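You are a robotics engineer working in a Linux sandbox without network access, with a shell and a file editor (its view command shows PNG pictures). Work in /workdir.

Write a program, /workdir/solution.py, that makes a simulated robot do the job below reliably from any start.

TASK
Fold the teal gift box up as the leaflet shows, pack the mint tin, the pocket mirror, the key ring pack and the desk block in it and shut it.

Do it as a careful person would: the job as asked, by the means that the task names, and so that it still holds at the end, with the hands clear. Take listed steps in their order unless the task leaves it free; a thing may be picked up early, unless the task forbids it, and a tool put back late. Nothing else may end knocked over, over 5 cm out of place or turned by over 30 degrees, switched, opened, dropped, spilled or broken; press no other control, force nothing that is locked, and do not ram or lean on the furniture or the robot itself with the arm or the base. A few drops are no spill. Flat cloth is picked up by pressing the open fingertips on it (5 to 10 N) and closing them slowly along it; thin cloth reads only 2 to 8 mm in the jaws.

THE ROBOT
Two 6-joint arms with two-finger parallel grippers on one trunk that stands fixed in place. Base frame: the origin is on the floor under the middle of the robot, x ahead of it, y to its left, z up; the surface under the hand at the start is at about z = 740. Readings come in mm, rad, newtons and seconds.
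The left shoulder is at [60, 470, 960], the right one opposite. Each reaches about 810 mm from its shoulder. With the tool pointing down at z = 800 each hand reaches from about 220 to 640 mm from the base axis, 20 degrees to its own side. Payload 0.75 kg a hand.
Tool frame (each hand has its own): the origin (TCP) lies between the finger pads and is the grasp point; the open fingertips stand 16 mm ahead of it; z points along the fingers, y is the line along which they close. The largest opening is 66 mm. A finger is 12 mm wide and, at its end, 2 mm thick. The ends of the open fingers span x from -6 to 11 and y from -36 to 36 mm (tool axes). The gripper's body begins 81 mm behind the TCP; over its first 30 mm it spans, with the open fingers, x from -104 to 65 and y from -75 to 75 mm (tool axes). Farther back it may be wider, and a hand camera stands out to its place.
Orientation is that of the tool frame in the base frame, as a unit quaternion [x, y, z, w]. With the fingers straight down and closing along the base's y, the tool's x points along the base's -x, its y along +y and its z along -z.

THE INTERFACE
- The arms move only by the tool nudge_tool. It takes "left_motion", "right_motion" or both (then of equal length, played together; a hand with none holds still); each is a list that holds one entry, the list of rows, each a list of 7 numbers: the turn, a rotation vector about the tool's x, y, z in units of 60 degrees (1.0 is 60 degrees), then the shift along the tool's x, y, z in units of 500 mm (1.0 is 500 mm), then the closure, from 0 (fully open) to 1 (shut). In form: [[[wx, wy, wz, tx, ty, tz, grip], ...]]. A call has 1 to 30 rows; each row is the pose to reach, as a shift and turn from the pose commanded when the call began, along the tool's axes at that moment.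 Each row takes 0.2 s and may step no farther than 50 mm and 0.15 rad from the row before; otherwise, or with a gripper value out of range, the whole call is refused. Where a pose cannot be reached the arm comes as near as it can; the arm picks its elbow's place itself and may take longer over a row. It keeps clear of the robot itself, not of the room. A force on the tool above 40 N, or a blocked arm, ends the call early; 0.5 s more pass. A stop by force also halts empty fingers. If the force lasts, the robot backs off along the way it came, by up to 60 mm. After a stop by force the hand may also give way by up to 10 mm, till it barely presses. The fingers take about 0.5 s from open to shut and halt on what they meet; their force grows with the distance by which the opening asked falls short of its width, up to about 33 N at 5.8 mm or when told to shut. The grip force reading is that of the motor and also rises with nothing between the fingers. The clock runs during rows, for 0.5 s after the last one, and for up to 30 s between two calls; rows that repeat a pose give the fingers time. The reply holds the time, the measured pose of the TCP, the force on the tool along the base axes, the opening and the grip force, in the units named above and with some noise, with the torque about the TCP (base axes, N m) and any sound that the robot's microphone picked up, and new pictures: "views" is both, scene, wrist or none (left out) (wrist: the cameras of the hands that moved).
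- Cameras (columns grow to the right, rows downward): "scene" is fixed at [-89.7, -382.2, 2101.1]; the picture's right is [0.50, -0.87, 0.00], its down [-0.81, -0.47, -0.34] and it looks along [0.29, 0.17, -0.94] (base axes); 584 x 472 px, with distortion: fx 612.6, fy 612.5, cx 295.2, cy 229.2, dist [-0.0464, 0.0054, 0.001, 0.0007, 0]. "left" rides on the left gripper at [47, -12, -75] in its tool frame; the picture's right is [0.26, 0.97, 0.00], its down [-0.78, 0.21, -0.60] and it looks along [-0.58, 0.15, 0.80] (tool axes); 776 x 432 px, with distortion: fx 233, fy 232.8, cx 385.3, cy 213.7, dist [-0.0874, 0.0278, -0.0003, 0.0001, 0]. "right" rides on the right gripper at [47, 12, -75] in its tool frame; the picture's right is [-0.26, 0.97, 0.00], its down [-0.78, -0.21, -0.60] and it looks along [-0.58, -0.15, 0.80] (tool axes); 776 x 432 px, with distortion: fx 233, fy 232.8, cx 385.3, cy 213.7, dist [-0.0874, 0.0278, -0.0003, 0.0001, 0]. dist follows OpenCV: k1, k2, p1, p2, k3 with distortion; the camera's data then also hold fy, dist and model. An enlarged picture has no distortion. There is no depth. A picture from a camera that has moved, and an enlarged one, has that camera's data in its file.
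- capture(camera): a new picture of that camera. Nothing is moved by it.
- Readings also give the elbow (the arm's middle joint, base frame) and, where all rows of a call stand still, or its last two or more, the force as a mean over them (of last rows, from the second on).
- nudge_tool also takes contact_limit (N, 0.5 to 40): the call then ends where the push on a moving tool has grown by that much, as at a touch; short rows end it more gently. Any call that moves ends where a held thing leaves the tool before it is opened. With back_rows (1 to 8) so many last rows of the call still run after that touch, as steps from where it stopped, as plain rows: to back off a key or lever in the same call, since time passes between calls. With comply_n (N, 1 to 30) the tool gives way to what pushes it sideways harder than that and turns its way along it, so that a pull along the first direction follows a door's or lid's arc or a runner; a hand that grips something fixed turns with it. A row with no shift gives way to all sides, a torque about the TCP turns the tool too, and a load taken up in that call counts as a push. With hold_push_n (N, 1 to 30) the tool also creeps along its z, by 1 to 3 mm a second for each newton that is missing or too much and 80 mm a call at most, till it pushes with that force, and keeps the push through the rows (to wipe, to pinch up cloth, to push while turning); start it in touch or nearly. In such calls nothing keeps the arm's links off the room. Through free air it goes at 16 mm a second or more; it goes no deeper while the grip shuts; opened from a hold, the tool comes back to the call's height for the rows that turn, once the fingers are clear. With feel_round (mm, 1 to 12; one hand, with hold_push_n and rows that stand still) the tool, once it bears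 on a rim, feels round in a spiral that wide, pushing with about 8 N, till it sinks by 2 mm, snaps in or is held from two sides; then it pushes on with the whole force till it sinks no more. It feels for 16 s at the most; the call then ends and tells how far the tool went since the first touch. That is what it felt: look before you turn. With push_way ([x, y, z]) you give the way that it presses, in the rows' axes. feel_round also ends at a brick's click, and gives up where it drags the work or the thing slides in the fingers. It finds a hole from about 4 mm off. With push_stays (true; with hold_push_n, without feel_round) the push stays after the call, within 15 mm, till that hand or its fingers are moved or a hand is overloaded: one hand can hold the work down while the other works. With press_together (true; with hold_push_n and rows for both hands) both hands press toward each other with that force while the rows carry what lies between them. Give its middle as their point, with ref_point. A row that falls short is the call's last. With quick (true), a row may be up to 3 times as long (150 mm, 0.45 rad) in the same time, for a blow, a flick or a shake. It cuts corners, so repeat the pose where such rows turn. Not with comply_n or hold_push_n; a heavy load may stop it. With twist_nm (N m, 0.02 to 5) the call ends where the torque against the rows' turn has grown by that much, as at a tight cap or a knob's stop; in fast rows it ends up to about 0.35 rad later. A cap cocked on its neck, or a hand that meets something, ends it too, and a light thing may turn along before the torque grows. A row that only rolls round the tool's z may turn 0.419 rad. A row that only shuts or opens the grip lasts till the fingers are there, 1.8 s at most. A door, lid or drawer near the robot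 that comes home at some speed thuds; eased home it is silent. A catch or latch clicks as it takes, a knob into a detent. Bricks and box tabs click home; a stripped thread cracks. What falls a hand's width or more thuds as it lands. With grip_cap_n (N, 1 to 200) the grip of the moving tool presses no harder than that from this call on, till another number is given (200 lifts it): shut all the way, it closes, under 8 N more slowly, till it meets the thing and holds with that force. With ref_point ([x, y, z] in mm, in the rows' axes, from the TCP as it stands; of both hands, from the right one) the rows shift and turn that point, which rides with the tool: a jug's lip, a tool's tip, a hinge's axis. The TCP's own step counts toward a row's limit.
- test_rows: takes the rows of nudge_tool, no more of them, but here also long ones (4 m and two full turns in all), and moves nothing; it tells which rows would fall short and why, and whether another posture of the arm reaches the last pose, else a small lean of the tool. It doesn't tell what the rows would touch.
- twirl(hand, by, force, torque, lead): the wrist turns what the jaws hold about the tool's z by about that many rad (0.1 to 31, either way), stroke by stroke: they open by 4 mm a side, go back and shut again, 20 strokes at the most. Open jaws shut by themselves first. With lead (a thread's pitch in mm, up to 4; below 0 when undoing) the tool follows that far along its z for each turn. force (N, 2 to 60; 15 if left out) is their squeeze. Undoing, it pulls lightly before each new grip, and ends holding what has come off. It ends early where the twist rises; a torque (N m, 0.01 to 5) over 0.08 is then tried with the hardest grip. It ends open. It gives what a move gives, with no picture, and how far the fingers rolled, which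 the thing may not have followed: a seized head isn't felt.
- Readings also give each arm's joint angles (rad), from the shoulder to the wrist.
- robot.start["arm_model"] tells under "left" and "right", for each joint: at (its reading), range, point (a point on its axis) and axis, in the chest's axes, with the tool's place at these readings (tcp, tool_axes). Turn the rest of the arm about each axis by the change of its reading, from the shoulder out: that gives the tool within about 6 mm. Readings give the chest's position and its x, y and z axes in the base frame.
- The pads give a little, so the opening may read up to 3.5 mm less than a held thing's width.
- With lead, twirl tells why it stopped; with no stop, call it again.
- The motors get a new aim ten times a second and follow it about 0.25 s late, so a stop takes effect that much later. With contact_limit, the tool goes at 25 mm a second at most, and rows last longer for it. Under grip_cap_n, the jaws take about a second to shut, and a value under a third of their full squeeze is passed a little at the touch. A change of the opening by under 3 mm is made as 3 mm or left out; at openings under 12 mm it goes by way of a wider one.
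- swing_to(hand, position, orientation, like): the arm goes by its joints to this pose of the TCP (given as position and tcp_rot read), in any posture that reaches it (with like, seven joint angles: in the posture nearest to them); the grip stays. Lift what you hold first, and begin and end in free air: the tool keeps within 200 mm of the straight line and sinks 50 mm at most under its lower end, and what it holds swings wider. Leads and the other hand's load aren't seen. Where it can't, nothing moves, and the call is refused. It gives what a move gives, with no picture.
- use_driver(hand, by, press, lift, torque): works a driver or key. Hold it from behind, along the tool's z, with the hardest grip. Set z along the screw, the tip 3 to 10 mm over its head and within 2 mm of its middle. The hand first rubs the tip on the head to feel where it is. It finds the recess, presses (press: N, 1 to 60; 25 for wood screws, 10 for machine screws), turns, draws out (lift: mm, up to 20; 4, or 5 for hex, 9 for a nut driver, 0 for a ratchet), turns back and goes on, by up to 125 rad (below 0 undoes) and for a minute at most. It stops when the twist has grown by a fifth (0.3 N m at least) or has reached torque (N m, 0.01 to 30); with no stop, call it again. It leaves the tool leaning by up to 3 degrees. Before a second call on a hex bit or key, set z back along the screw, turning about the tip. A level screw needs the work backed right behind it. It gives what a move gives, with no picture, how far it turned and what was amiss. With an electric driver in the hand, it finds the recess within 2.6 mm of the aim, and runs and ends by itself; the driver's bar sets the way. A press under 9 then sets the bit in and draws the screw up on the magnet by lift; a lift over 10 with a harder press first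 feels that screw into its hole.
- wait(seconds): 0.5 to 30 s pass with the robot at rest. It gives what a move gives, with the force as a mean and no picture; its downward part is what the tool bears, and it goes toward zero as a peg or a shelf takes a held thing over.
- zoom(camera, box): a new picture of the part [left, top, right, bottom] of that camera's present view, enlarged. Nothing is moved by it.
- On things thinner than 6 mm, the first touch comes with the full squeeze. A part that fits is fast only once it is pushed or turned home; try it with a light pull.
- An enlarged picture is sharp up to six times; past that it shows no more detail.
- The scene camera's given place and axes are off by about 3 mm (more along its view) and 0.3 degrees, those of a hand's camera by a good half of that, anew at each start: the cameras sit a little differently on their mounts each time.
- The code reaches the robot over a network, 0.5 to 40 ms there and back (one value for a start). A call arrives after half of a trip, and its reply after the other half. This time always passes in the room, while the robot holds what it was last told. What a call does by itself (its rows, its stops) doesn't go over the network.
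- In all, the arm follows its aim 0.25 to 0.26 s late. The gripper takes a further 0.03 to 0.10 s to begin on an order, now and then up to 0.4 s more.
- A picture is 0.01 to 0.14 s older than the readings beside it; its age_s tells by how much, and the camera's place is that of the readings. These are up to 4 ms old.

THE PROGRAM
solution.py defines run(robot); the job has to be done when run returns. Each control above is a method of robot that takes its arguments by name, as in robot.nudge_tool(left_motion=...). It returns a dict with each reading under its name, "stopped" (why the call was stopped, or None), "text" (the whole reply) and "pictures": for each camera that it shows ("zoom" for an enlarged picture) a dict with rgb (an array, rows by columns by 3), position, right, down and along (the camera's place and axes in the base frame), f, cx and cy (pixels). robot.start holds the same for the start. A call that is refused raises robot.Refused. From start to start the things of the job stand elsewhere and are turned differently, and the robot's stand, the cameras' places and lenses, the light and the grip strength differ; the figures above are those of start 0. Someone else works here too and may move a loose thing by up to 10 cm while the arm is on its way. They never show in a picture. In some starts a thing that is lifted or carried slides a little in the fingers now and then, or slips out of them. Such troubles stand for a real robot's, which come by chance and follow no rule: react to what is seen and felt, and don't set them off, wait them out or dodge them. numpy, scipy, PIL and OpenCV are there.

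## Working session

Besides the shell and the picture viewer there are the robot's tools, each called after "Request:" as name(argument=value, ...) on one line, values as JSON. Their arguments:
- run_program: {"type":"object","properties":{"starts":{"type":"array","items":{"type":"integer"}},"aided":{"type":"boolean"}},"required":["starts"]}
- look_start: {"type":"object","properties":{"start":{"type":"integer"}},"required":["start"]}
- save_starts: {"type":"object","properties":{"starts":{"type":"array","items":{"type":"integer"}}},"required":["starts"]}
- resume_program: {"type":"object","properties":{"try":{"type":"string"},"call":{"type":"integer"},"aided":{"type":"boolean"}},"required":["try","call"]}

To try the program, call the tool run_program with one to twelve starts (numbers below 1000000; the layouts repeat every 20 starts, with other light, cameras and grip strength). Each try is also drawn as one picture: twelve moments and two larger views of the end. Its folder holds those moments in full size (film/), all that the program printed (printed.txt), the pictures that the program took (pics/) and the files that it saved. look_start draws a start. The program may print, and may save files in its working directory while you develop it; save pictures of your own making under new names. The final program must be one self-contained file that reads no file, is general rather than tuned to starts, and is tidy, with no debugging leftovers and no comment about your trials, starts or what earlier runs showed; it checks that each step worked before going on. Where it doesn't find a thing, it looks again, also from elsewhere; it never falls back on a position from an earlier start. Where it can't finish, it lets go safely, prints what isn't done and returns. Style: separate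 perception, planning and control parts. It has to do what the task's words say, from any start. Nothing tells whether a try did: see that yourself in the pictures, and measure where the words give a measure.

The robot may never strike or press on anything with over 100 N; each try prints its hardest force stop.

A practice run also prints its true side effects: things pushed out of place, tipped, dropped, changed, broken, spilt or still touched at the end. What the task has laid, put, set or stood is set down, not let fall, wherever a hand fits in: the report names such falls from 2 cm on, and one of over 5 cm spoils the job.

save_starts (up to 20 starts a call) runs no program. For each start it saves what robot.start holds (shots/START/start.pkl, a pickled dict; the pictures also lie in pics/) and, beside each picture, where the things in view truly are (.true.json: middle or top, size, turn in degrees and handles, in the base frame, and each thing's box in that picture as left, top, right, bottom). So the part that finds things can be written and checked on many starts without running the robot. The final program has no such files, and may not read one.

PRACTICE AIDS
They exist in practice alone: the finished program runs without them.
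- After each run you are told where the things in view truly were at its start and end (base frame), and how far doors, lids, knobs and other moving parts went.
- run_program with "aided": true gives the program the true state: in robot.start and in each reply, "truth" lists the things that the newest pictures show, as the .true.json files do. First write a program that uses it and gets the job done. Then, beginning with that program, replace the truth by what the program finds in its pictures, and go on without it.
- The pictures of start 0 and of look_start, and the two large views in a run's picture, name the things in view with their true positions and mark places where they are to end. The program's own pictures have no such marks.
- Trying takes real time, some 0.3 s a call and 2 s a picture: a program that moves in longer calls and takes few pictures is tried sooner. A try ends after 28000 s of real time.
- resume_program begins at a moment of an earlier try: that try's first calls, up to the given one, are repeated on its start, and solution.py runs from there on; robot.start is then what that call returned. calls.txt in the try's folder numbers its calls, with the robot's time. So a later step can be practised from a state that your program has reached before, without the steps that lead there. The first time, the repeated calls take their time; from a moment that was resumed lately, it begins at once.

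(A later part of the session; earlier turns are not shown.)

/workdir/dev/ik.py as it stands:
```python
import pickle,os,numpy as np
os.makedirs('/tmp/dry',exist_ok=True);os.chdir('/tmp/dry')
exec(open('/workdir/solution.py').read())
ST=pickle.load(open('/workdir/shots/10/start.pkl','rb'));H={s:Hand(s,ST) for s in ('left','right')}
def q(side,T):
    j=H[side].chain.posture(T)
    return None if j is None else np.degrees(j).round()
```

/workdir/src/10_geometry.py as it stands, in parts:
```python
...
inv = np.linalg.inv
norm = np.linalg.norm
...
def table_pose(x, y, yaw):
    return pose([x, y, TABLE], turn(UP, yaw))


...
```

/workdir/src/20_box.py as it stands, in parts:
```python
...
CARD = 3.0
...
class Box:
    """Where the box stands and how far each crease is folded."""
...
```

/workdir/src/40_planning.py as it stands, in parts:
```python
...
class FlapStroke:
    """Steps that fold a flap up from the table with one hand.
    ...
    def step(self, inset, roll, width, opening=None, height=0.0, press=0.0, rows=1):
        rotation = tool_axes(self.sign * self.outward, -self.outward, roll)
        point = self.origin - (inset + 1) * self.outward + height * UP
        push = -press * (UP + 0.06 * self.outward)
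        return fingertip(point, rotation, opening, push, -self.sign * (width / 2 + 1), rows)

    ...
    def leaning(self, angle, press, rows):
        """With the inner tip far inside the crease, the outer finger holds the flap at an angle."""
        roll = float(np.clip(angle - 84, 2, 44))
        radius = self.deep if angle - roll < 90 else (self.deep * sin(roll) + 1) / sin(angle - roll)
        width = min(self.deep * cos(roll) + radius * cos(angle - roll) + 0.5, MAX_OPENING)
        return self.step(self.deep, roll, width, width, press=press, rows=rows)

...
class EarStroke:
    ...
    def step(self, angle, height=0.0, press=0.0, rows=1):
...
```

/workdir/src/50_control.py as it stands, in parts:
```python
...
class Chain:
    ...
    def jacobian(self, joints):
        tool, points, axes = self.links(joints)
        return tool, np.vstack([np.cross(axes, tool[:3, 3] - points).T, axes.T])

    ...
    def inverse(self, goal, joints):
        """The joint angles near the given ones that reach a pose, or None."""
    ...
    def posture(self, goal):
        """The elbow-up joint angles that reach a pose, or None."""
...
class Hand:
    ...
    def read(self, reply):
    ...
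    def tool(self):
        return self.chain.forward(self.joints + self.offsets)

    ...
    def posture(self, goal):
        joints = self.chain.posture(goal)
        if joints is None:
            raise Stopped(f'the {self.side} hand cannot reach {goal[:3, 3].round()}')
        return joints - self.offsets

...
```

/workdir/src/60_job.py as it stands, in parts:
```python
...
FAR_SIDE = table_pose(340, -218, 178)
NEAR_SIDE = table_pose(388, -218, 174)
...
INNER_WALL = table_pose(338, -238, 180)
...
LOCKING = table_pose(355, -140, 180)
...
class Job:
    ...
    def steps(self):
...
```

```bash
cd /workdir
sed -n '/^c49[3-9] /,/^c501 /p' runs/060_start13/trace.txt | cut -c1-100; sed -n '/^c43[4-9] /,/^c441 /p' runs/060_start0/trace.txt | cut -c1-100; cat > dev/t5.py <<'E'
exec(open('dev/ik.py').read())
h=H['right']
def path(steps):
    j=h.chain.posture(steps[0].tool);out=[]
    for s in steps:
        if j is not None: j=h.chain.inverse(s.tool,j)
        if j is None: return None
        out.append(j)
    return np.array(out)
def rate(st,names,along,rolls=(0,10,20,30,40,48),deep=True):
    best=None
    for sign in (1,-1):
        S=FlapStroke(Box(st),names,along,sign)
        A=[S.step(5,r,S.span) for r in rolls];B=[S.step(2,r,CARD) for r in rolls];C=[S.leaning(a,0,1) for a in (75,90,100,110,120,130,150,160)]
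        P=[path(x) for x in ((A,B,C) if deep else (A,B))]
        if any(p is None for p in P): continue
        Q=np.vstack(P);fe=0
        for j in Q:
            L=h.chain.jacobian(j)[1].T*[1e-3,1e-3,1e-3,1,1,1]
            M=np.linalg.inv(L)[:3]*(h.LAG/h.GIVE);fe=max(fe,norm(M))
        mx=min(s.tool[0,3] for s in A+B+(C if deep else []))
        r=(round(fe),sign,'J5min %.0f J3max %.0f J4 %.0f J6 %.0f..%.0f xmin %.0f'%(np.degrees(np.abs(Q[:,4]).min()),np.degrees(Q[:,2].max()),np.degrees(np.abs(Q[:,3]).max()),*np.degrees([Q[:,5].min(),Q[:,5].max()]),mx))
        if best is None or np.abs(Q[:,5]).max()<best[0]: best=np.abs(Q[:,5]).max(),r
    return best and best[1]
if __name__=='__main__':
    print('far',rate(FAR_SIDE,['left side'],0));print('near',rate(NEAR_SIDE,['right side'],-65));print('chain',rate(INNER_WALL,['wall top','inner wall'],0,deep=False))
    for st in ((355,-140,180),(380,-140,180),(405,-140,180),(405,-140,170),(405,-140,160),(380,-140,165),(430,-140,160),(405,-140,190),(380,-140,200),(405,-110,170)):
        T=table_pose(*st);print(st)
        print('   fw',rate(T,['left lid wing'],20),rate(T,['left lid wing'],45));print('   nw',rate(T,['right lid wing'],-28),'fl',rate(T,['lid flap'],-12,deep=False))
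E
python3 dev/t5.py
```

```text
c493 approach_flap/dev_move r e[0.3 -0.6 -1.4] F[2 -1 2] w55.8 s0
c494 approach_flap/trim r e[1.2 0.9 1.8] F[2 2 -3] w55.8 s0
c495 pry/dev_move r e[-1.6 -1.4 -2.3] F[0 -0 7] w33.5 s1
c496 pry/dev_move r e[-3.2 -1.6 -3.0] F[-1 -0 5] w33.5 s0
c497 pry/dev_move r e[-1.1 0.8 2.3] F[-0 -0 -3] w55.0 s0
c498 fold_flap/travel r e[0.5 0.2 3.4] F[3 1 -1] w65.9 s0
c501 approach_flap/dev_move r e[-0.3 -0.1 -0.3] F[1 0 2] w55.8 s0
c434 approach_flap/dev_move r e[-0.4 -2.0 -0.5] F[1 -1 2] w55.2 s0
c435 approach_flap/trim r e[1.8 1.0 1.3] F[3 1 -2] w55.2 s0
c436 pry/dev_move r e[-0.9 0.3 0.8] F[-5 -2 26] w45.2 s8
c437 pry/dev_move r e[-0.5 0.7 0.5] F[-5 -4 26] w44.8 s15
c439 pry/dev_move r e[-0.2 0.7 0.6] F[-8 -2 28] w44.2 s16
c441 pry/dev_move r e[-2.7 1.3 -1.0] F[-9 -1 25] w38.0 s18
far (16, -1, 'J5min 23 J3max 128 J4 107 J6 -56..62 xmin 382')
near (19, 1, 'J5min 40 J3max 110 J4 32 J6 -58..-27 xmin 277')
chain (17, 1, 'J5min 25 J3max 118 J4 103 J6 -57..56 xmin 338')
(355, -140, 180)
   fw (22, -1, 'J5min 9 J3max 146 J4 152 J6 -76..85 xmin 399') (19, -1, 'J5min 11 J3max 144 J4 145 J6 -73..82 xmin 399')
   nw (20, 1, 'J5min 19 J3max 150 J4 13 J6 -82..-59 xmin 245') fl (17, -1, 'J5min 27 J3max 136 J4 51 J6 -7..70 xmin 343')
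(380, -140, 180)
   fw (20, -1, 'J5min 9 J3max 142 J4 153 J6 -77..83 xmin 424') (18, -1, 'J5min 11 J3max 140 J4 146 J6 -74..80 xmin 424')
   nw (19, 1, 'J5min 21 J3max 145 J4 12 J6 -82..-62 xmin 270') fl (16, -1, 'J5min 29 J3max 130 J4 51 J6 -6..66 xmin 368')
(405, -140, 180)
   fw (20, -1, 'J5min 9 J3max 137 J4 153 J6 -77..81 xmin 449') (18, -1, 'J5min 11 J3max 135 J4 146 J6 -74..77 xmin 449')
   nw (17, 1, 'J5min 24 J3max 141 J4 11 J6 -81..-65 xmin 295') fl (15, -1, 'J5min 32 J3max 125 J4 51 J6 -6..63 xmin 393')
(405, -140, 170)
   fw (18, -1, 'J5min 14 J3max 143 J4 137 J6 -68..80 xmin 408') (17, -1, 'J5min 16 J3max 139 J4 130 J6 -65..76 xmin 413')
   nw (18, 1, 'J5min 22 J3max 145 J4 19 J6 -78..-46 xmin 258') fl (17, -1, 'J5min 25 J3max 138 J4 43 J6 4..70 xmin 330')
(405, -140, 160)
   fw (19, -1, 'J5min 17 J3max 145 J4 119 J6 -58..81 xmin 368') (18, -1, 'J5min 20 J3max 141 J4 113 J6 -55..76 xmin 376')
   nw (19, 1, 'J5min 21 J3max 146 J4 29 J6 -75..-26 xmin 226') fl (20, -1, 'J5min 18 J3max 151 J4 33 J6 18..77 xmin 269')
(380, -140, 165)
   fw (20, -1, 'J5min 15 J3max 148 J4 128 J6 -63..84 xmin 363') (18, -1, 'J5min 17 J3max 144 J4 121 J6 -59..80 xmin 369')
   nw (20, 1, 'J5min 19 J3max 150 J4 25 J6 -77..-32 xmin 217') fl (20, -1, 'J5min 19 J3max 150 J4 37 J6 10..77 xmin 274')
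(430, -140, 160)
   fw (18, -1, 'J5min 19 J3max 141 J4 119 J6 -59..77 xmin 393') (17, -1, 'J5min 21 J3max 137 J4 113 J6 -56..72 xmin 401')
   nw (18, 1, 'J5min 23 J3max 143 J4 28 J6 -74..-30 xmin 251') fl (19, -1, 'J5min 21 J3max 146 J4 33 J6 18..74 xmin 294')
(405, -140, 190)
   fw (20, -1, 'J5min 5 J3max 130 J4 33 J6 -110..-53 xmin 488') (19, -1, 'J5min 7 J3max 129 J4 163 J6 -83..81 xmin 483')
   nw (17, 1, 'J5min 27 J3max 134 J4 4 J6 -86..-81 xmin 335') fl (15, -1, 'J5min 39 J3max 112 J4 57 J6 -14..55 xmin 451')
(380, -140, 200)
   fw (19, -1, 'J5min 6 J3max 126 J4 24 J6 -111..-70 xmin 499') (18, -1, 'J5min 6 J3max 127 J4 2 J6 -92..-88 xmin 491')
   nw (18, -1, 'J5min 29 J3max 131 J4 2 J6 86..88 xmin 352') fl (15, -1, 'J5min 41 J3max 108 J4 63 J6 -22..51 xmin 483')
(405, -110, 170)
   fw (17, -1, 'J5min 16 J3max 139 J4 128 J6 -64..76 xmin 408') (17, -1, 'J5min 19 J3max 135 J4 121 J6 -61..72 xmin 413')
   nw (18, 1, 'J5min 24 J3max 141 J4 22 J6 -75..-41 xmin 258') fl (17, -1, 'J5min 25 J3max 138 J4 39 J6 11..70 xmin 330')
```

```bash
cd /workdir && wc -l src/*.py && cat src/60_job.py
```

```text
   97 src/10_geometry.py
  108 src/20_box.py
  295 src/30_perception.py
  147 src/35_items.py
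  531 src/40_planning.py
  289 src/50_control.py
  618 src/60_job.py
 2085 total


# ============================================================================
# The job
# ============================================================================

class GiveUp(Exception):
    """A step could not be done."""


def attempts(count, complaint):
    yield from range(count)
    raise GiveUp(complaint)


# Where the box has to stand (x, y, yaw) so that the hands reach each part of the work.
FAR_SIDE = table_pose(340, -218, 178)
NEAR_SIDE = table_pose(388, -218, 174)
EARS = table_pose(370, -212, 180)
INNER_WALL = table_pose(338, -238, 180)
FRONT_WALL = table_pose(330, -205, 180)
LOCKING = table_pose(355, -140, 180)
NEAR_WING = table_pose(405, -140, 180)
PACKING = table_pose(328, -124, 190)

DOUBLED = {'front wall': 90.0, 'wall top': 58.0, 'inner wall': 121.0,
           'left front ear': 90.0, 'right front ear': 90.0}


class Job:
    def __init__(self, robot):
        self.rig = Rig(robot)
        self.hands = self.rig.hands
        self.scene = View(robot.start['pictures']['scene'], camera_pose(robot.start['pictures']['scene']))
        self.scene_error = np.eye(4)
        self.box = Box(table_pose(350, -170, 175))
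        self.setback = np.zeros(3)

    def steps(self):
        return [('finding the blank', self.find_blank),
                ('folding the far side', self.fold_far_side),
                ('folding the near side', self.fold_near_side),
                ('folding the ears', self.fold_ears),
                ('raising the front wall', self.raise_front),
                ('locking the front wall', self.lock_front),
                ('creasing the wings and the flap', self.crease_lid_flaps),
                ('raising the back wall', self.raise_back),
                ('packing the items', self.pack),
                ('shutting the lid', self.shut)]

    # ---- seeing ----

    def scene_view(self, margin=60):
        """The scene camera's picture, enlarged about the box."""
        frames = self.box.panel_frames()
        corners = np.vstack([apply(frames[name], panel.outline) for name, panel in PANELS.items()])
        pixels = self.scene.pixels(np.vstack([corners + margin * way for way in (X, -X, Y, -Y)]))
        size = np.array(self.scene.evidence.shape[::-1], float)
        low, high = np.clip([pixels.min(0), pixels.max(0)], 0, size)
        half = size / 2 * max(((high - low) / size).max(), 0.2)
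        middle = np.clip((low + high) / 2, half, size - half)
        picture = self.rig.scene_picture([*(middle - half), *(middle + half)])
        return View(picture, self.scene_error @ camera_pose(picture))

    def hand_view(self, side):
        picture, mount = self.rig.hand_picture(side)
        hand = self.hands[side]
        return View(picture, hand.tool @ mount @ hand.mount, (1.5, 0.4))

    def look(self, side, *searches):
        """Find the box and its folds, as they lie to the given hand; return that hand's view."""
        views = [self.hand_view(side), self.scene_view()]
        fit = track(self.box, views, searches)
        if fit.matches[0] < 30:
            self.search(self.scene_view(margin=600), 70, searches)
            raise Stopped('the box is not where it was')
        error = views[0].eye @ inv(fit.eyes[0])
        below = np.r_[self.hands[side].tool[:2, 3], TABLE]
        level = shifted(about(below, turn(UP, heading(error[:3, 0]))), (apply(error, below) - below) * [1, 1, 0])
        self.box = Box(level @ fit.box.frame, fit.box.angles)
        return views[0]

    def search(self, view, least, searches=()):
        """Look for the box all over the table; tell whether so many points of it were seen."""
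        guess = Box(locate(self.box, [view], searches, reach=280, swing=60), self.box.angles)
        fit = track(guess, [view], searches)
        if fit.matches[0] >= least:
            self.box.frame = fit.box.frame
        return fit.matches[0] >= least

    # ---- moving ----

    def choose(self, side, options, steps_of):
        """Of several ways to do a thing, the reachable one that turns the wrist least."""
        hand, best = self.hands[side], None
        for option in options:
            steps = steps_of(option)
            joints, cost = hand.chain.posture(steps[0].tool), 0.0
            for step in steps:
                if joints is not None:
                    joints = hand.chain.inverse(step.tool, joints)
                if joints is not None:
                    cost = max(cost, abs(joints[5]) + 0.3 * abs(joints[5] - hand.aim[5]))
            if joints is not None and (best is None or cost < best[0]):
                best = cost, option
        if best is None:
            raise Stopped(f'the {side} hand cannot reach its work')
        return best[1]

    def withdraw(self, side):
        """Let go after a stop and rise clear of the work."""
        hand = self.hands[side]
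        start = hand.tool
        if start[2, 3] < TABLE + 85:
            opening = MAX_OPENING if hand.width > 1 else 0
            for step in (Step(shifted(start, 5 * UP), opening, rows=6),
                         Step(shifted(start, 45 * UP - 45 * start[:3, 2]))):
                with contextlib.suppress(Stopped):
                    self.rig.move(**{side: [step]})
        self.rig.anchor(side)

    @contextlib.contextmanager
    def guard(self, *sides):
        """If a motion is stopped, take these hands off the work and go on after the block."""
        try:
            yield
        except Stopped:
            for side in sides:
                self.withdraw(side)

    def park(self, side):
        if gap(self.hands[side].tool, parking_pose(side))[0] > 40:
            self.rig.travel(side, parking_pose(side))

    def stands_at(self, station, leeway=16):
        shift, swing = gap(self.box.frame, station)
        return shift < leeway and swing < leeway / 220

    def bring_to(self, station):
        if self.stands_at(station):
            return
        if self.box.angles['left side'] < 70:
            self.drag(station)
        else:
            self.carry(station)
        self.box.frame = station

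    def drag(self, goal):
        """Press both ends of the blank and slide it to a pose."""
        plans = {'left': Slide('left', self.box.frame, goal, (0, -172)),
                 'right': Slide('right', self.box.frame, goal, (-65, 178))}
        for side, plan in plans.items():
            self.rig.travel(side, plan.above().tool, 0)
        self.rig.move(**{side: plan.touch() for side, plan in plans.items()})
        before = {side: self.hands[side].tool for side in plans}
        self.rig.move(pace=18, **{side: plan.draw() for side, plan in plans.items()})
        for side, plan in plans.items():
            plan.make_up((self.hands[side].tool - before[side])[:3, 3])
        self.rig.move(pace=18, **{side: plan.finish() for side, plan in plans.items()})
        self.park('left')

    def carry(self, goal):
        """Shift and turn the box by a standing side, which is the far one if the hand reaches it."""
        def plan_for(sign):
            return Carry(self.box, wall, goal, sign)

        too_far = norm((self.box.crease('left side')[0] - SHOULDERS['right'])[:2]) > 580
        wall = 'right side' if too_far and self.box.angles['right side'] > 70 else 'left side'
        sign = self.choose('right', (1, -1), lambda sign: plan_for(sign).take() + plan_for(sign).draw())
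        self.rig.travel('right', Carry.over(plan_for(sign).grasp), 44, height=90)
        self.look('right')
        plan = plan_for(sign)
        self.rig.move(right=[Step(plan.over(plan.grasp))] + plan.take(), grip_cap_n=20)
        self.rig.move(pace=16, right=plan.draw())
        self.rig.move(right=plan.leave())

    # ---- the blank ----

    def find_blank(self):
        """Find the flat blank, and learn from it how far off the arms' readings are."""
        view = self.scene
        for _ in attempts(3, 'the blank is not found'):
            if self.search(view, 150):
                break
            for side in self.hands:
                self.park(side)
            view = self.scene_view(margin=600)
        sightings = []
        for side, other in (('right', 'left'), ('left', 'right')):
            self.park(other)
            self.learn_arm(side, sightings)
        self.setback = Y * np.clip(self.box.frame[1, 3] + 235, -20, 0)

    def clear_of_tray(self, station):
        """Where the blank lay far to the right, the tray may stand close by."""
        return shifted(station, self.setback)

    def learn_arm(self, side, sightings):
        hand, seen = self.hands[side], 0
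        for _ in attempts(2, f'the {side} camera does not see the blank'):
            for goal in calibration_poses(side, self.box):
                with self.guard(side):
                    self.rig.travel(side, goal, MAX_OPENING, height=0)
                    seen += self.add_sighting(hand, sightings)
            if seen >= 4:
                return

    def add_sighting(self, hand, sightings):
        self.box = track(self.box, [self.scene_view()], []).box
        picture, mount = self.rig.hand_picture(hand.side)
        found = sight_blank(self.box, View(picture, hand.tool @ mount @ hand.mount, (15, 4)))
        if found is None:
            return False
        sightings.append(Sighting(hand.side, hand.joints, mount, inv(self.scene_error) @ found[0], found[1]))
        chains = {side: arm.chain for side, arm in self.hands.items()}
        arms, scene_error = calibrate(chains, sightings, self.box.point(0, 90))
        for side, arm in self.hands.items():
            arm.offsets, arm.mount = arms[side]
        self.box.frame = scene_error @ inv(self.scene_error) @ self.box.frame
        self.scene_error = scene_error
        return True

    # ---- flaps ----

    def fold_flap(self, names, goal, station, searches, along=0.0, roll=48):
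        """Fold a flap up from the table stroke by stroke, until it stays at the goal angle."""
        def stroke_for(sign):
            return FlapStroke(self.box, names, along, sign)

        deepest, creased = overfold(goal + 7), False
        for _ in attempts(14, f'the {names[-1]} does not come up'):
            with self.guard('right', 'left'):
                self.bring_to(station)
                sign = self.choose('right', (1, -1), lambda sign: [
                    stroke_for(sign).step(2, part, CARD) for part in (0, 25, roll)])
                self.rig.travel('right', stroke_for(sign).above(75).tool, MAX_OPENING, height=90)
                self.look('right', *searches if creased else ())
                stroke = stroke_for(sign)
                if stroke.angle >= goal:
                    return
                if not self.stands_at(station, 24):
                    continue
                if stroke.angle < 22:
                    creased |= self.pry(stroke, creased)
                elif stroke.angle < 68:
                    self.pinch_and_roll(stroke, roll, 6 * (len(names) - 1))
                    roll = min(roll + 4, 48)
                else:
                    self.fold_over(stroke, deepest)
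                    deepest = min(deepest + 4, 168)

    def approach_flap(self, stroke):
        self.rig.move(right=[stroke.above(60), stroke.above(6), stroke.above(6)])
        self.rig.trim('right')

    def pry(self, stroke, creased):
        """Lift a flap by its edge, gently while it has no crease; tell whether it has one now."""
        self.approach_flap(stroke)
        self.rig.move(right=stroke.take_edge() + stroke.lift(stroke.LEVEL, 3, 2), grip_cap_n=10)
        stroke.press -= max(norm(self.hands['right'].force) - 27, 0)
        if creased:
            stages = (3, 20, 3, 17, 0), (20, 47, 2, 20, 6)
        else:
            stages = (3, 10, 1.5, 17, 3), (10, 17, 1, 18, 3), (17, 47, 1.2, 19, 6)
        for start, end, per_row, squeeze, pause in stages:
            self.rig.move(right=stroke.lift(start, end, per_row), pace=45, grip_cap_n=squeeze)
            if stroke.angle < 10 and self.hands['right'].squeeze < 3:
                break
            if pause:
                self.rig.wait(pause)
        self.rig.move(right=stroke.let_down(end), pace=45)
        return end > 17

    def pinch_and_roll(self, stroke, roll, slack):
        self.approach_flap(stroke)
        self.rig.move(right=stroke.pinch(26), grip_cap_n=200)
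        self.rig.move(right=stroke.roll_over(roll), pace=45)
        self.rig.wait(8)
        self.rig.move(right=stroke.roll_back(roll, springback(90 + roll) - 88 - slack), pace=45)

    def fold_over(self, stroke, angle):
        self.rig.move(right=[stroke.astride(70), stroke.astride(56, rows=2)])
        self.rig.trim('right')
        self.rig.move(right=stroke.fold_over(angle), pace=45, grip_cap_n=200)
        self.rig.wait(8)
        self.rig.move(right=stroke.come_back(angle), pace=45)

    def fold_side(self, hand, station, along):
        ears = [{f'{hand} {end} ear': float(angle) for end in ('front', 'back')} for angle in range(-50, 3, 2)]
        self.fold_flap([hand + ' side'], 86, station, [angles_of(hand + ' side', 0, 104), ears], along)

    def fold_far_side(self):
        self.fold_side('left', self.clear_of_tray(FAR_SIDE), 0)

    def fold_near_side(self):
        self.fold_side('right', self.clear_of_tray(NEAR_SIDE), -65)

    def fold_ears(self):
        for name, goal in (('right front ear', 79), ('left front ear', 79),
                           ('left back ear', 62), ('right back ear', 62)):
            self.fold_ear(name, goal)

    def fold_ear(self, name, goal):
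        def stroke_for(sign):
            return EarStroke(self.box, name, sign)

        strokes = 0
        for _ in attempts(9, f'the {name} does not fold in'):
            with self.guard('right'):
                self.bring_to(self.clear_of_tray(EARS))
                sign = self.choose('right', (1, -1), lambda sign: stroke_for(sign).swing_in())
                stroke = stroke_for(sign)
                self.rig.travel('right', stroke.step(stroke.start, 75).tool, MAX_OPENING, height=90)
                self.look('right', angles_of(name, -60, 110))
                if self.box.angles[name] >= goal - 5 * max(strokes - 2, 0):
                    return
                stroke = stroke_for(sign)
                self.rig.move(right=[stroke.step(stroke.start, 65)] * 2)
                self.rig.move(right=stroke.swing_in(), grip_cap_n=15)
                self.rig.wait(4)
                self.rig.move(right=stroke.swing_back())
                self.box.angles[name] = springback(stroke.end)
                strokes += 1

    # ---- the front wall ----

    def look_at_front(self, side):
        """Once the front wall is up, the inner wall may have been rolled over, or even locked."""
        angles = self.box.angles
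        if angles['front wall'] < 30:
            shapes = [(wall, angles['wall top'], angles['inner wall']) for wall in range(0, 64, 3)]
        else:
            shapes = [(wall, top, inner) for wall in range(36, 67, 3)
                      for top, inner in ((11, 56), (15, 72), (35, 74))] + [(90, 84, 95)]
        self.look(side, [dict(zip(('front wall', 'wall top', 'inner wall'), shape)) for shape in shapes],
                  angles_of('left side', 72, 96), angles_of('right side', 72, 96))

    def get_under_front(self, station, along):
        """Hold the base with the right hand and bring the left one down before the front wall."""
        self.bring_to(station)
        self.rig.travel('right', hold_from_behind(self.box).above().tool, 0, height=90)
        self.look_at_front('right')
        hold = hold_from_behind(self.box)
        self.rig.move(right=[hold.above()] + hold.take())
        self.rig.travel('left', FrontWall(self.box, along).entry(90).tool, MAX_OPENING)
        self.look_at_front('left')
        plan = FrontWall(self.box, along)
        self.rig.move(left=[plan.entry(70), plan.entry(8), plan.entry(8)], grip_cap_n=200)
        self.rig.trim('left')
        return hold, plan

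    def work_front(self, hold, steps, **options):
        """The left hand works while the right one braces the base against it."""
        braces = [hold.press(-0.5 * step.wrench[:3] * [1, 1, 0]) for step in steps]
        self.rig.move(left=steps, right=braces, **options)

    def raise_front(self):
        """Crease the inner wall, then the front wall, so that both stay part way up."""
        search = [{'wall top': 0.15 * angle, 'inner wall': 0.85 * angle} for angle in range(0, 111, 2)]
        self.fold_flap(['wall top', 'inner wall'], 58, INNER_WALL, [search], roll=34)
        for _ in attempts(4, 'the front wall does not come up'):
            with self.guard('left', 'right'):
                hold, plan = self.get_under_front(FRONT_WALL, 0)
                self.work_front(hold, plan.scoop() + plan.raise_wall())
                self.rig.wait(6)
                self.work_front(hold, plan.lower_wall())
                self.rig.move(right=hold.leave())
                self.look_at_front('left')
            self.park('left')
            if self.box.angles['front wall'] > 30:
                return

    def lock_front(self):
        """Roll the inner wall over the ears and press its tabs home."""
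        for _ in attempts(6, 'the tabs of the front wall do not click'):
            with self.guard('right', 'left'):
                self.double_front()
            if self.check_front() > 82:
                return

    def check_front(self):
        with self.guard('left'):
            self.rig.travel('left', FrontWall(self.box, 70).overhead().tool, MAX_OPENING)
            self.look_at_front('left')
        self.park('left')
        return self.box.angles['front wall']

    def double_front(self):
        hold, plan = self.get_under_front(LOCKING, 70)
        self.work_front(hold, plan.scoop() + plan.raise_wall() + plan.bend_in())
        self.rig.trim('left')
        self.work_front(hold, plan.roll_over())
        self.work_front(hold, plan.squeeze(20))
        self.rig.wait(6)
        if self.hands['left'].width < 12:
            self.rig.move(left=plan.squeeze(20), grip_cap_n=12)
            self.rig.move(right=hold.leave())
            self.press_tabs(plan)
            hold = hold_from_behind(self.box)
            self.rig.travel('right', hold.above().tool, height=110)
            self.rig.move(right=hold.take())
        self.rig.move(left=plan.leave())
        self.rig.move(right=hold.leave())

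    def feel_ridge(self):
        """Set the right fingertips on top of the doubled front wall; tell whether they stay there."""
        right = self.hands['right']
        self.look('right')
        ridge = press_ridge(self.box, 14)
        self.rig.move(right=[ridge.above(7, rows=3)] * 2)
        self.rig.trim('right')
        self.rig.move(right=[ridge.press(rows=4)] * 2)
        return (right.tool - right.aimed_tool)[2, 3] > -5

    def press_tabs(self, plan):
        """The left hand pinches both walls at one end; the right one presses the other end down."""
        self.box.angles.update(DOUBLED)
        self.rig.travel('right', press_ridge(self.box, 0).above(44).tool, 0, height=110)
        clicks = self.rig.clicks
        for _ in range(3):
            if self.feel_ridge():
                self.rig.move(right=[press_ridge(self.box, force).press(rows=3) for force in (24, 32, 38, 38)])
                for height, force, pause in ((15, 20, 0), (9, 28, 4), (7, 32, 8)):
                    self.rig.move(left=plan.squeeze(height, force))
                    if self.rig.clicks > clicks:
                        break
                    if pause:
                        self.rig.wait(pause)
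            ridge = press_ridge(self.box, 0)
            self.rig.move(right=[ridge.above(5, rows=5), ridge.above(44)])
            if self.rig.clicks > clicks:
                return
            self.rig.move(left=plan.squeeze(20))

    # ---- the back wall and the lid ----

    def crease_lid_flaps(self):
        """The wings must stand square to enter the box; the flap stays wider, so that it grips."""
        for name, goal, station, along in (('left lid wing', 88, LOCKING, 20),
                                           ('right lid wing', 88, NEAR_WING, -28),
                                           ('lid flap', 72, NEAR_WING, -12)):
            self.fold_flap([name], goal, station, [angles_of(name, 0, 108)], along)

    def look_at_lid(self, side):
        self.look(side, [{'back wall': float(wall), 'lid': float(total - wall)}
                         for total in range(0, 185, 4)
                         for wall in (min(share * total, 89) for share in (0.45, 0.58, 0.72))])

    def raise_back(self):
        """With the left hand on the base: clear the back ears out of the way, then raise the back wall."""
        for _ in attempts(5, 'the back wall does not come up'):
            with self.guard('right', 'left'):
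                self.bring_to(PACKING)
                self.rig.travel('right', shifted(hold_from_behind(self.box).above().tool,
                                                 120 * self.box.direction(Y) + 60 * UP), 0, height=90)
                self.rig.travel('left', hold_from_front(self.box).above().tool, 0)
                self.look_at_lid('left')
                hold = hold_from_front(self.box)
                self.rig.move(left=[hold.above()] + hold.take())
                if self.box.lid_angle < 8:
                    for name in ('right back ear', 'left back ear'):
                        self.push_ear(name)
                    self.lift_lid()
                self.raise_lid()
                self.rig.move(left=hold.leave())
                self.look_at_lid('left')
                if self.box.lid_angle > 32:
                    return

    def push_ear(self, name):
        for pushes in range(3):
            sign = self.choose('right', (1, -1), lambda sign: EarPush(self.box, name, sign).push())
            plan = EarPush(self.box, name, sign)
            self.rig.travel('right', plan.step(min(plan.start, 50), 70).tool, 0, height=90)
            self.look('right', angles_of(name, 30, 116))
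            if self.box.angles[name] > 88 or pushes == 2:
                return
            plan = EarPush(self.box, name, sign)
            self.rig.move(right=[plan.step(plan.start, 70)] + plan.push())
            self.rig.trim('right')
            self.rig.wait(5)
            self.rig.move(right=plan.leave())

    def lift_lid(self):
        sign = self.choose('right', (1, -1), lambda sign: LidLift(self.box, sign).up())
        self.rig.travel('right', Carry.over(LidLift(self.box, sign).flap.grasp), 44, height=90)
        self.look('right')
        plan = LidLift(self.box, sign)
        self.rig.move(right=[Step(Carry.over(plan.flap.grasp))] + plan.flap.take(), grip_cap_n=20)
        self.rig.move(right=plan.up())
        self.rig.wait(5)
        self.rig.move(right=plan.down())
        self.look_at_lid('right')
        if self.box.lid_angle < 8:
            raise Stopped('the lid has sunk back')

    def get_behind_lid(self, sweep_for, end):
        sign = self.choose('right', (1, -1), lambda sign: sweep_for(self.box, sign).sweep(
            self.box.lid_angle, end, stride=15))
        plan = sweep_for(self.box, sign)
        self.rig.travel('right', plan.entry(plan.first).tool, 0, height=150 + 0.9 * plan.first)
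        self.rig.move(right=plan.enter())
        return plan

    def raise_lid(self):
        plan = self.get_behind_lid(raising_sweep, 115)
        self.rig.move(right=plan.sweep(plan.first, 115))
        self.rig.wait(6)
        self.rig.move(right=plan.sweep(115, 48, 3, stride=8) + [plan.at(44, 30), plan.entry(40)])

    # ---- packing ----

    def pack(self):
        sights, surveys = {}, 0
        for _ in attempts(14, 'not all of the items are in the box'):
            with self.guard('left'):
                self.bring_to(PACKING)
                self.rig.travel('left', overlooking_pose(self.box), MAX_OPENING)
                inside = self.look('left')
                missing = [name for name in ITEMS if not self.is_packed(name, inside)]
                if not missing:
                    return
                if missing[0] not in sights:
                    sights = find_items([inside] + self.survey(wide=surveys > 0), (400, 90), 290)
                    surveys += 1
                self.transfer(missing[0], sights.pop(missing[0]))

    def survey(self, wide):
        views = []
        for goal in survey_poses(wide):
            self.rig.travel('left', goal, MAX_OPENING)
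            views.append(self.hand_view('left'))
        return views

    def is_packed(self, name, view):
        sight = item_candidates([view], name, self.box.point(*ITEMS[name].slot), 14, 1.0)[0]
        return sight.score > CLEARLY_SEEN

    def transfer(self, name, sight):
        def plan_for(way):
            return Transfer(self.box, name, sight, *way)

        def key_steps(way):
            plan = plan_for(way)
            return [plan.hover()] + plan.take()[:1]

        left, item = self.hands['left'], ITEMS[name]
        lean = 28 if item.slot[1] > 0 else 16
        way = self.choose('left', [(spin, lean) for spin in range(0, 360, item.spin)], key_steps)
        self.rig.travel('left', plan_for(way).hover().tool, MAX_OPENING, height=100)
        sight = find_item_near(self.hand_view('left'), name, sight)
        if sight.score < CLEARLY_SEEN:
            raise Stopped(f'the {name} is not where it was')
        plan = plan_for(way)
        self.rig.move(left=plan.descend())
        self.rig.trim('left')
        self.rig.move(left=plan.take(), grip_cap_n=9)
        if abs(left.width - item.width + 1) > 5:
            raise Stopped(f'the {name} is not in the fingers')
        self.rig.move(left=plan.lift(), loaded=True)
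        self.rig.travel('left', plan.over_slot().tool, height=0, loaded=True)
        self.rig.move(left=plan.lower(), loaded=True)
        self.rig.trim('left')
        self.rig.move(left=plan.set_down())
        self.rig.move(left=plan.leave())

    # ---- shutting ----

    def shut(self):
        for _ in attempts(6, 'the lid does not stay shut'):
            with self.guard('left', 'right'):
                self.rig.travel('left', FrontWall(self.box).backstop(70, 8).tool, 0)
                self.look_at_lid('left')
                if self.box.lid_angle > 174:
                    break
                self.sweep_shut()
                self.park('right')
                self.rig.wait(5)
        self.park('left')

    def sweep_shut(self):
        front = FrontWall(self.box)
        self.rig.move(left=[front.backstop(70, 8), front.backstop(0, 8), front.backstop(0, 8)])
        self.rig.trim('left')
        self.rig.move(left=[front.backstop()] * 2)
        lid = self.get_behind_lid(shutting_sweep, 180)
        try:
            self.rig.move(right=lid.sweep(lid.first, 163))
            self.rig.move(left=front.tuck())
            self.rig.move(right=[lid.at(168, rows=3), lid.at(172, rows=3)], left=front.guide_down())
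            self.rig.move(left=front.back_to_wall())
            self.rig.move(right=lid.sweep(172, 178))
            self.rig.move(right=[lid.at(180, 0, force, rows=4) for force in (10, 10, 24, 24)])
            self.rig.wait(3)
            self.rig.move(right=[lid.at(180, 3, 0, rows=4), lid.at(180, 20, 0, rows=4), lid.at(180, 60, 0)])
        except Stopped:
            self.rig.move(right=lid.sweep(lid.reached(self.hands['right'].tool), 95, 6, stride=8))
            raise
        self.rig.move(left=[front.backstop(0, 8), front.backstop(80, 8)])

    def let_go(self):
        for side in self.hands:
            with contextlib.suppress(Stopped, self.rig.robot.Refused):
                self.withdraw(side)
                self.park(side)


def run(robot):
    job = Job(robot)
    steps = job.steps()
    for number, (_, step) in enumerate(steps):
        try:
            step()
        except (GiveUp, Stopped, robot.Refused) as reason:
            job.let_go()
            print(f'Stopped: {reason}. Not done:', ', '.join(name for name, _ in steps[number:]))
            return
    print('The box is folded, packed and shut.')
```

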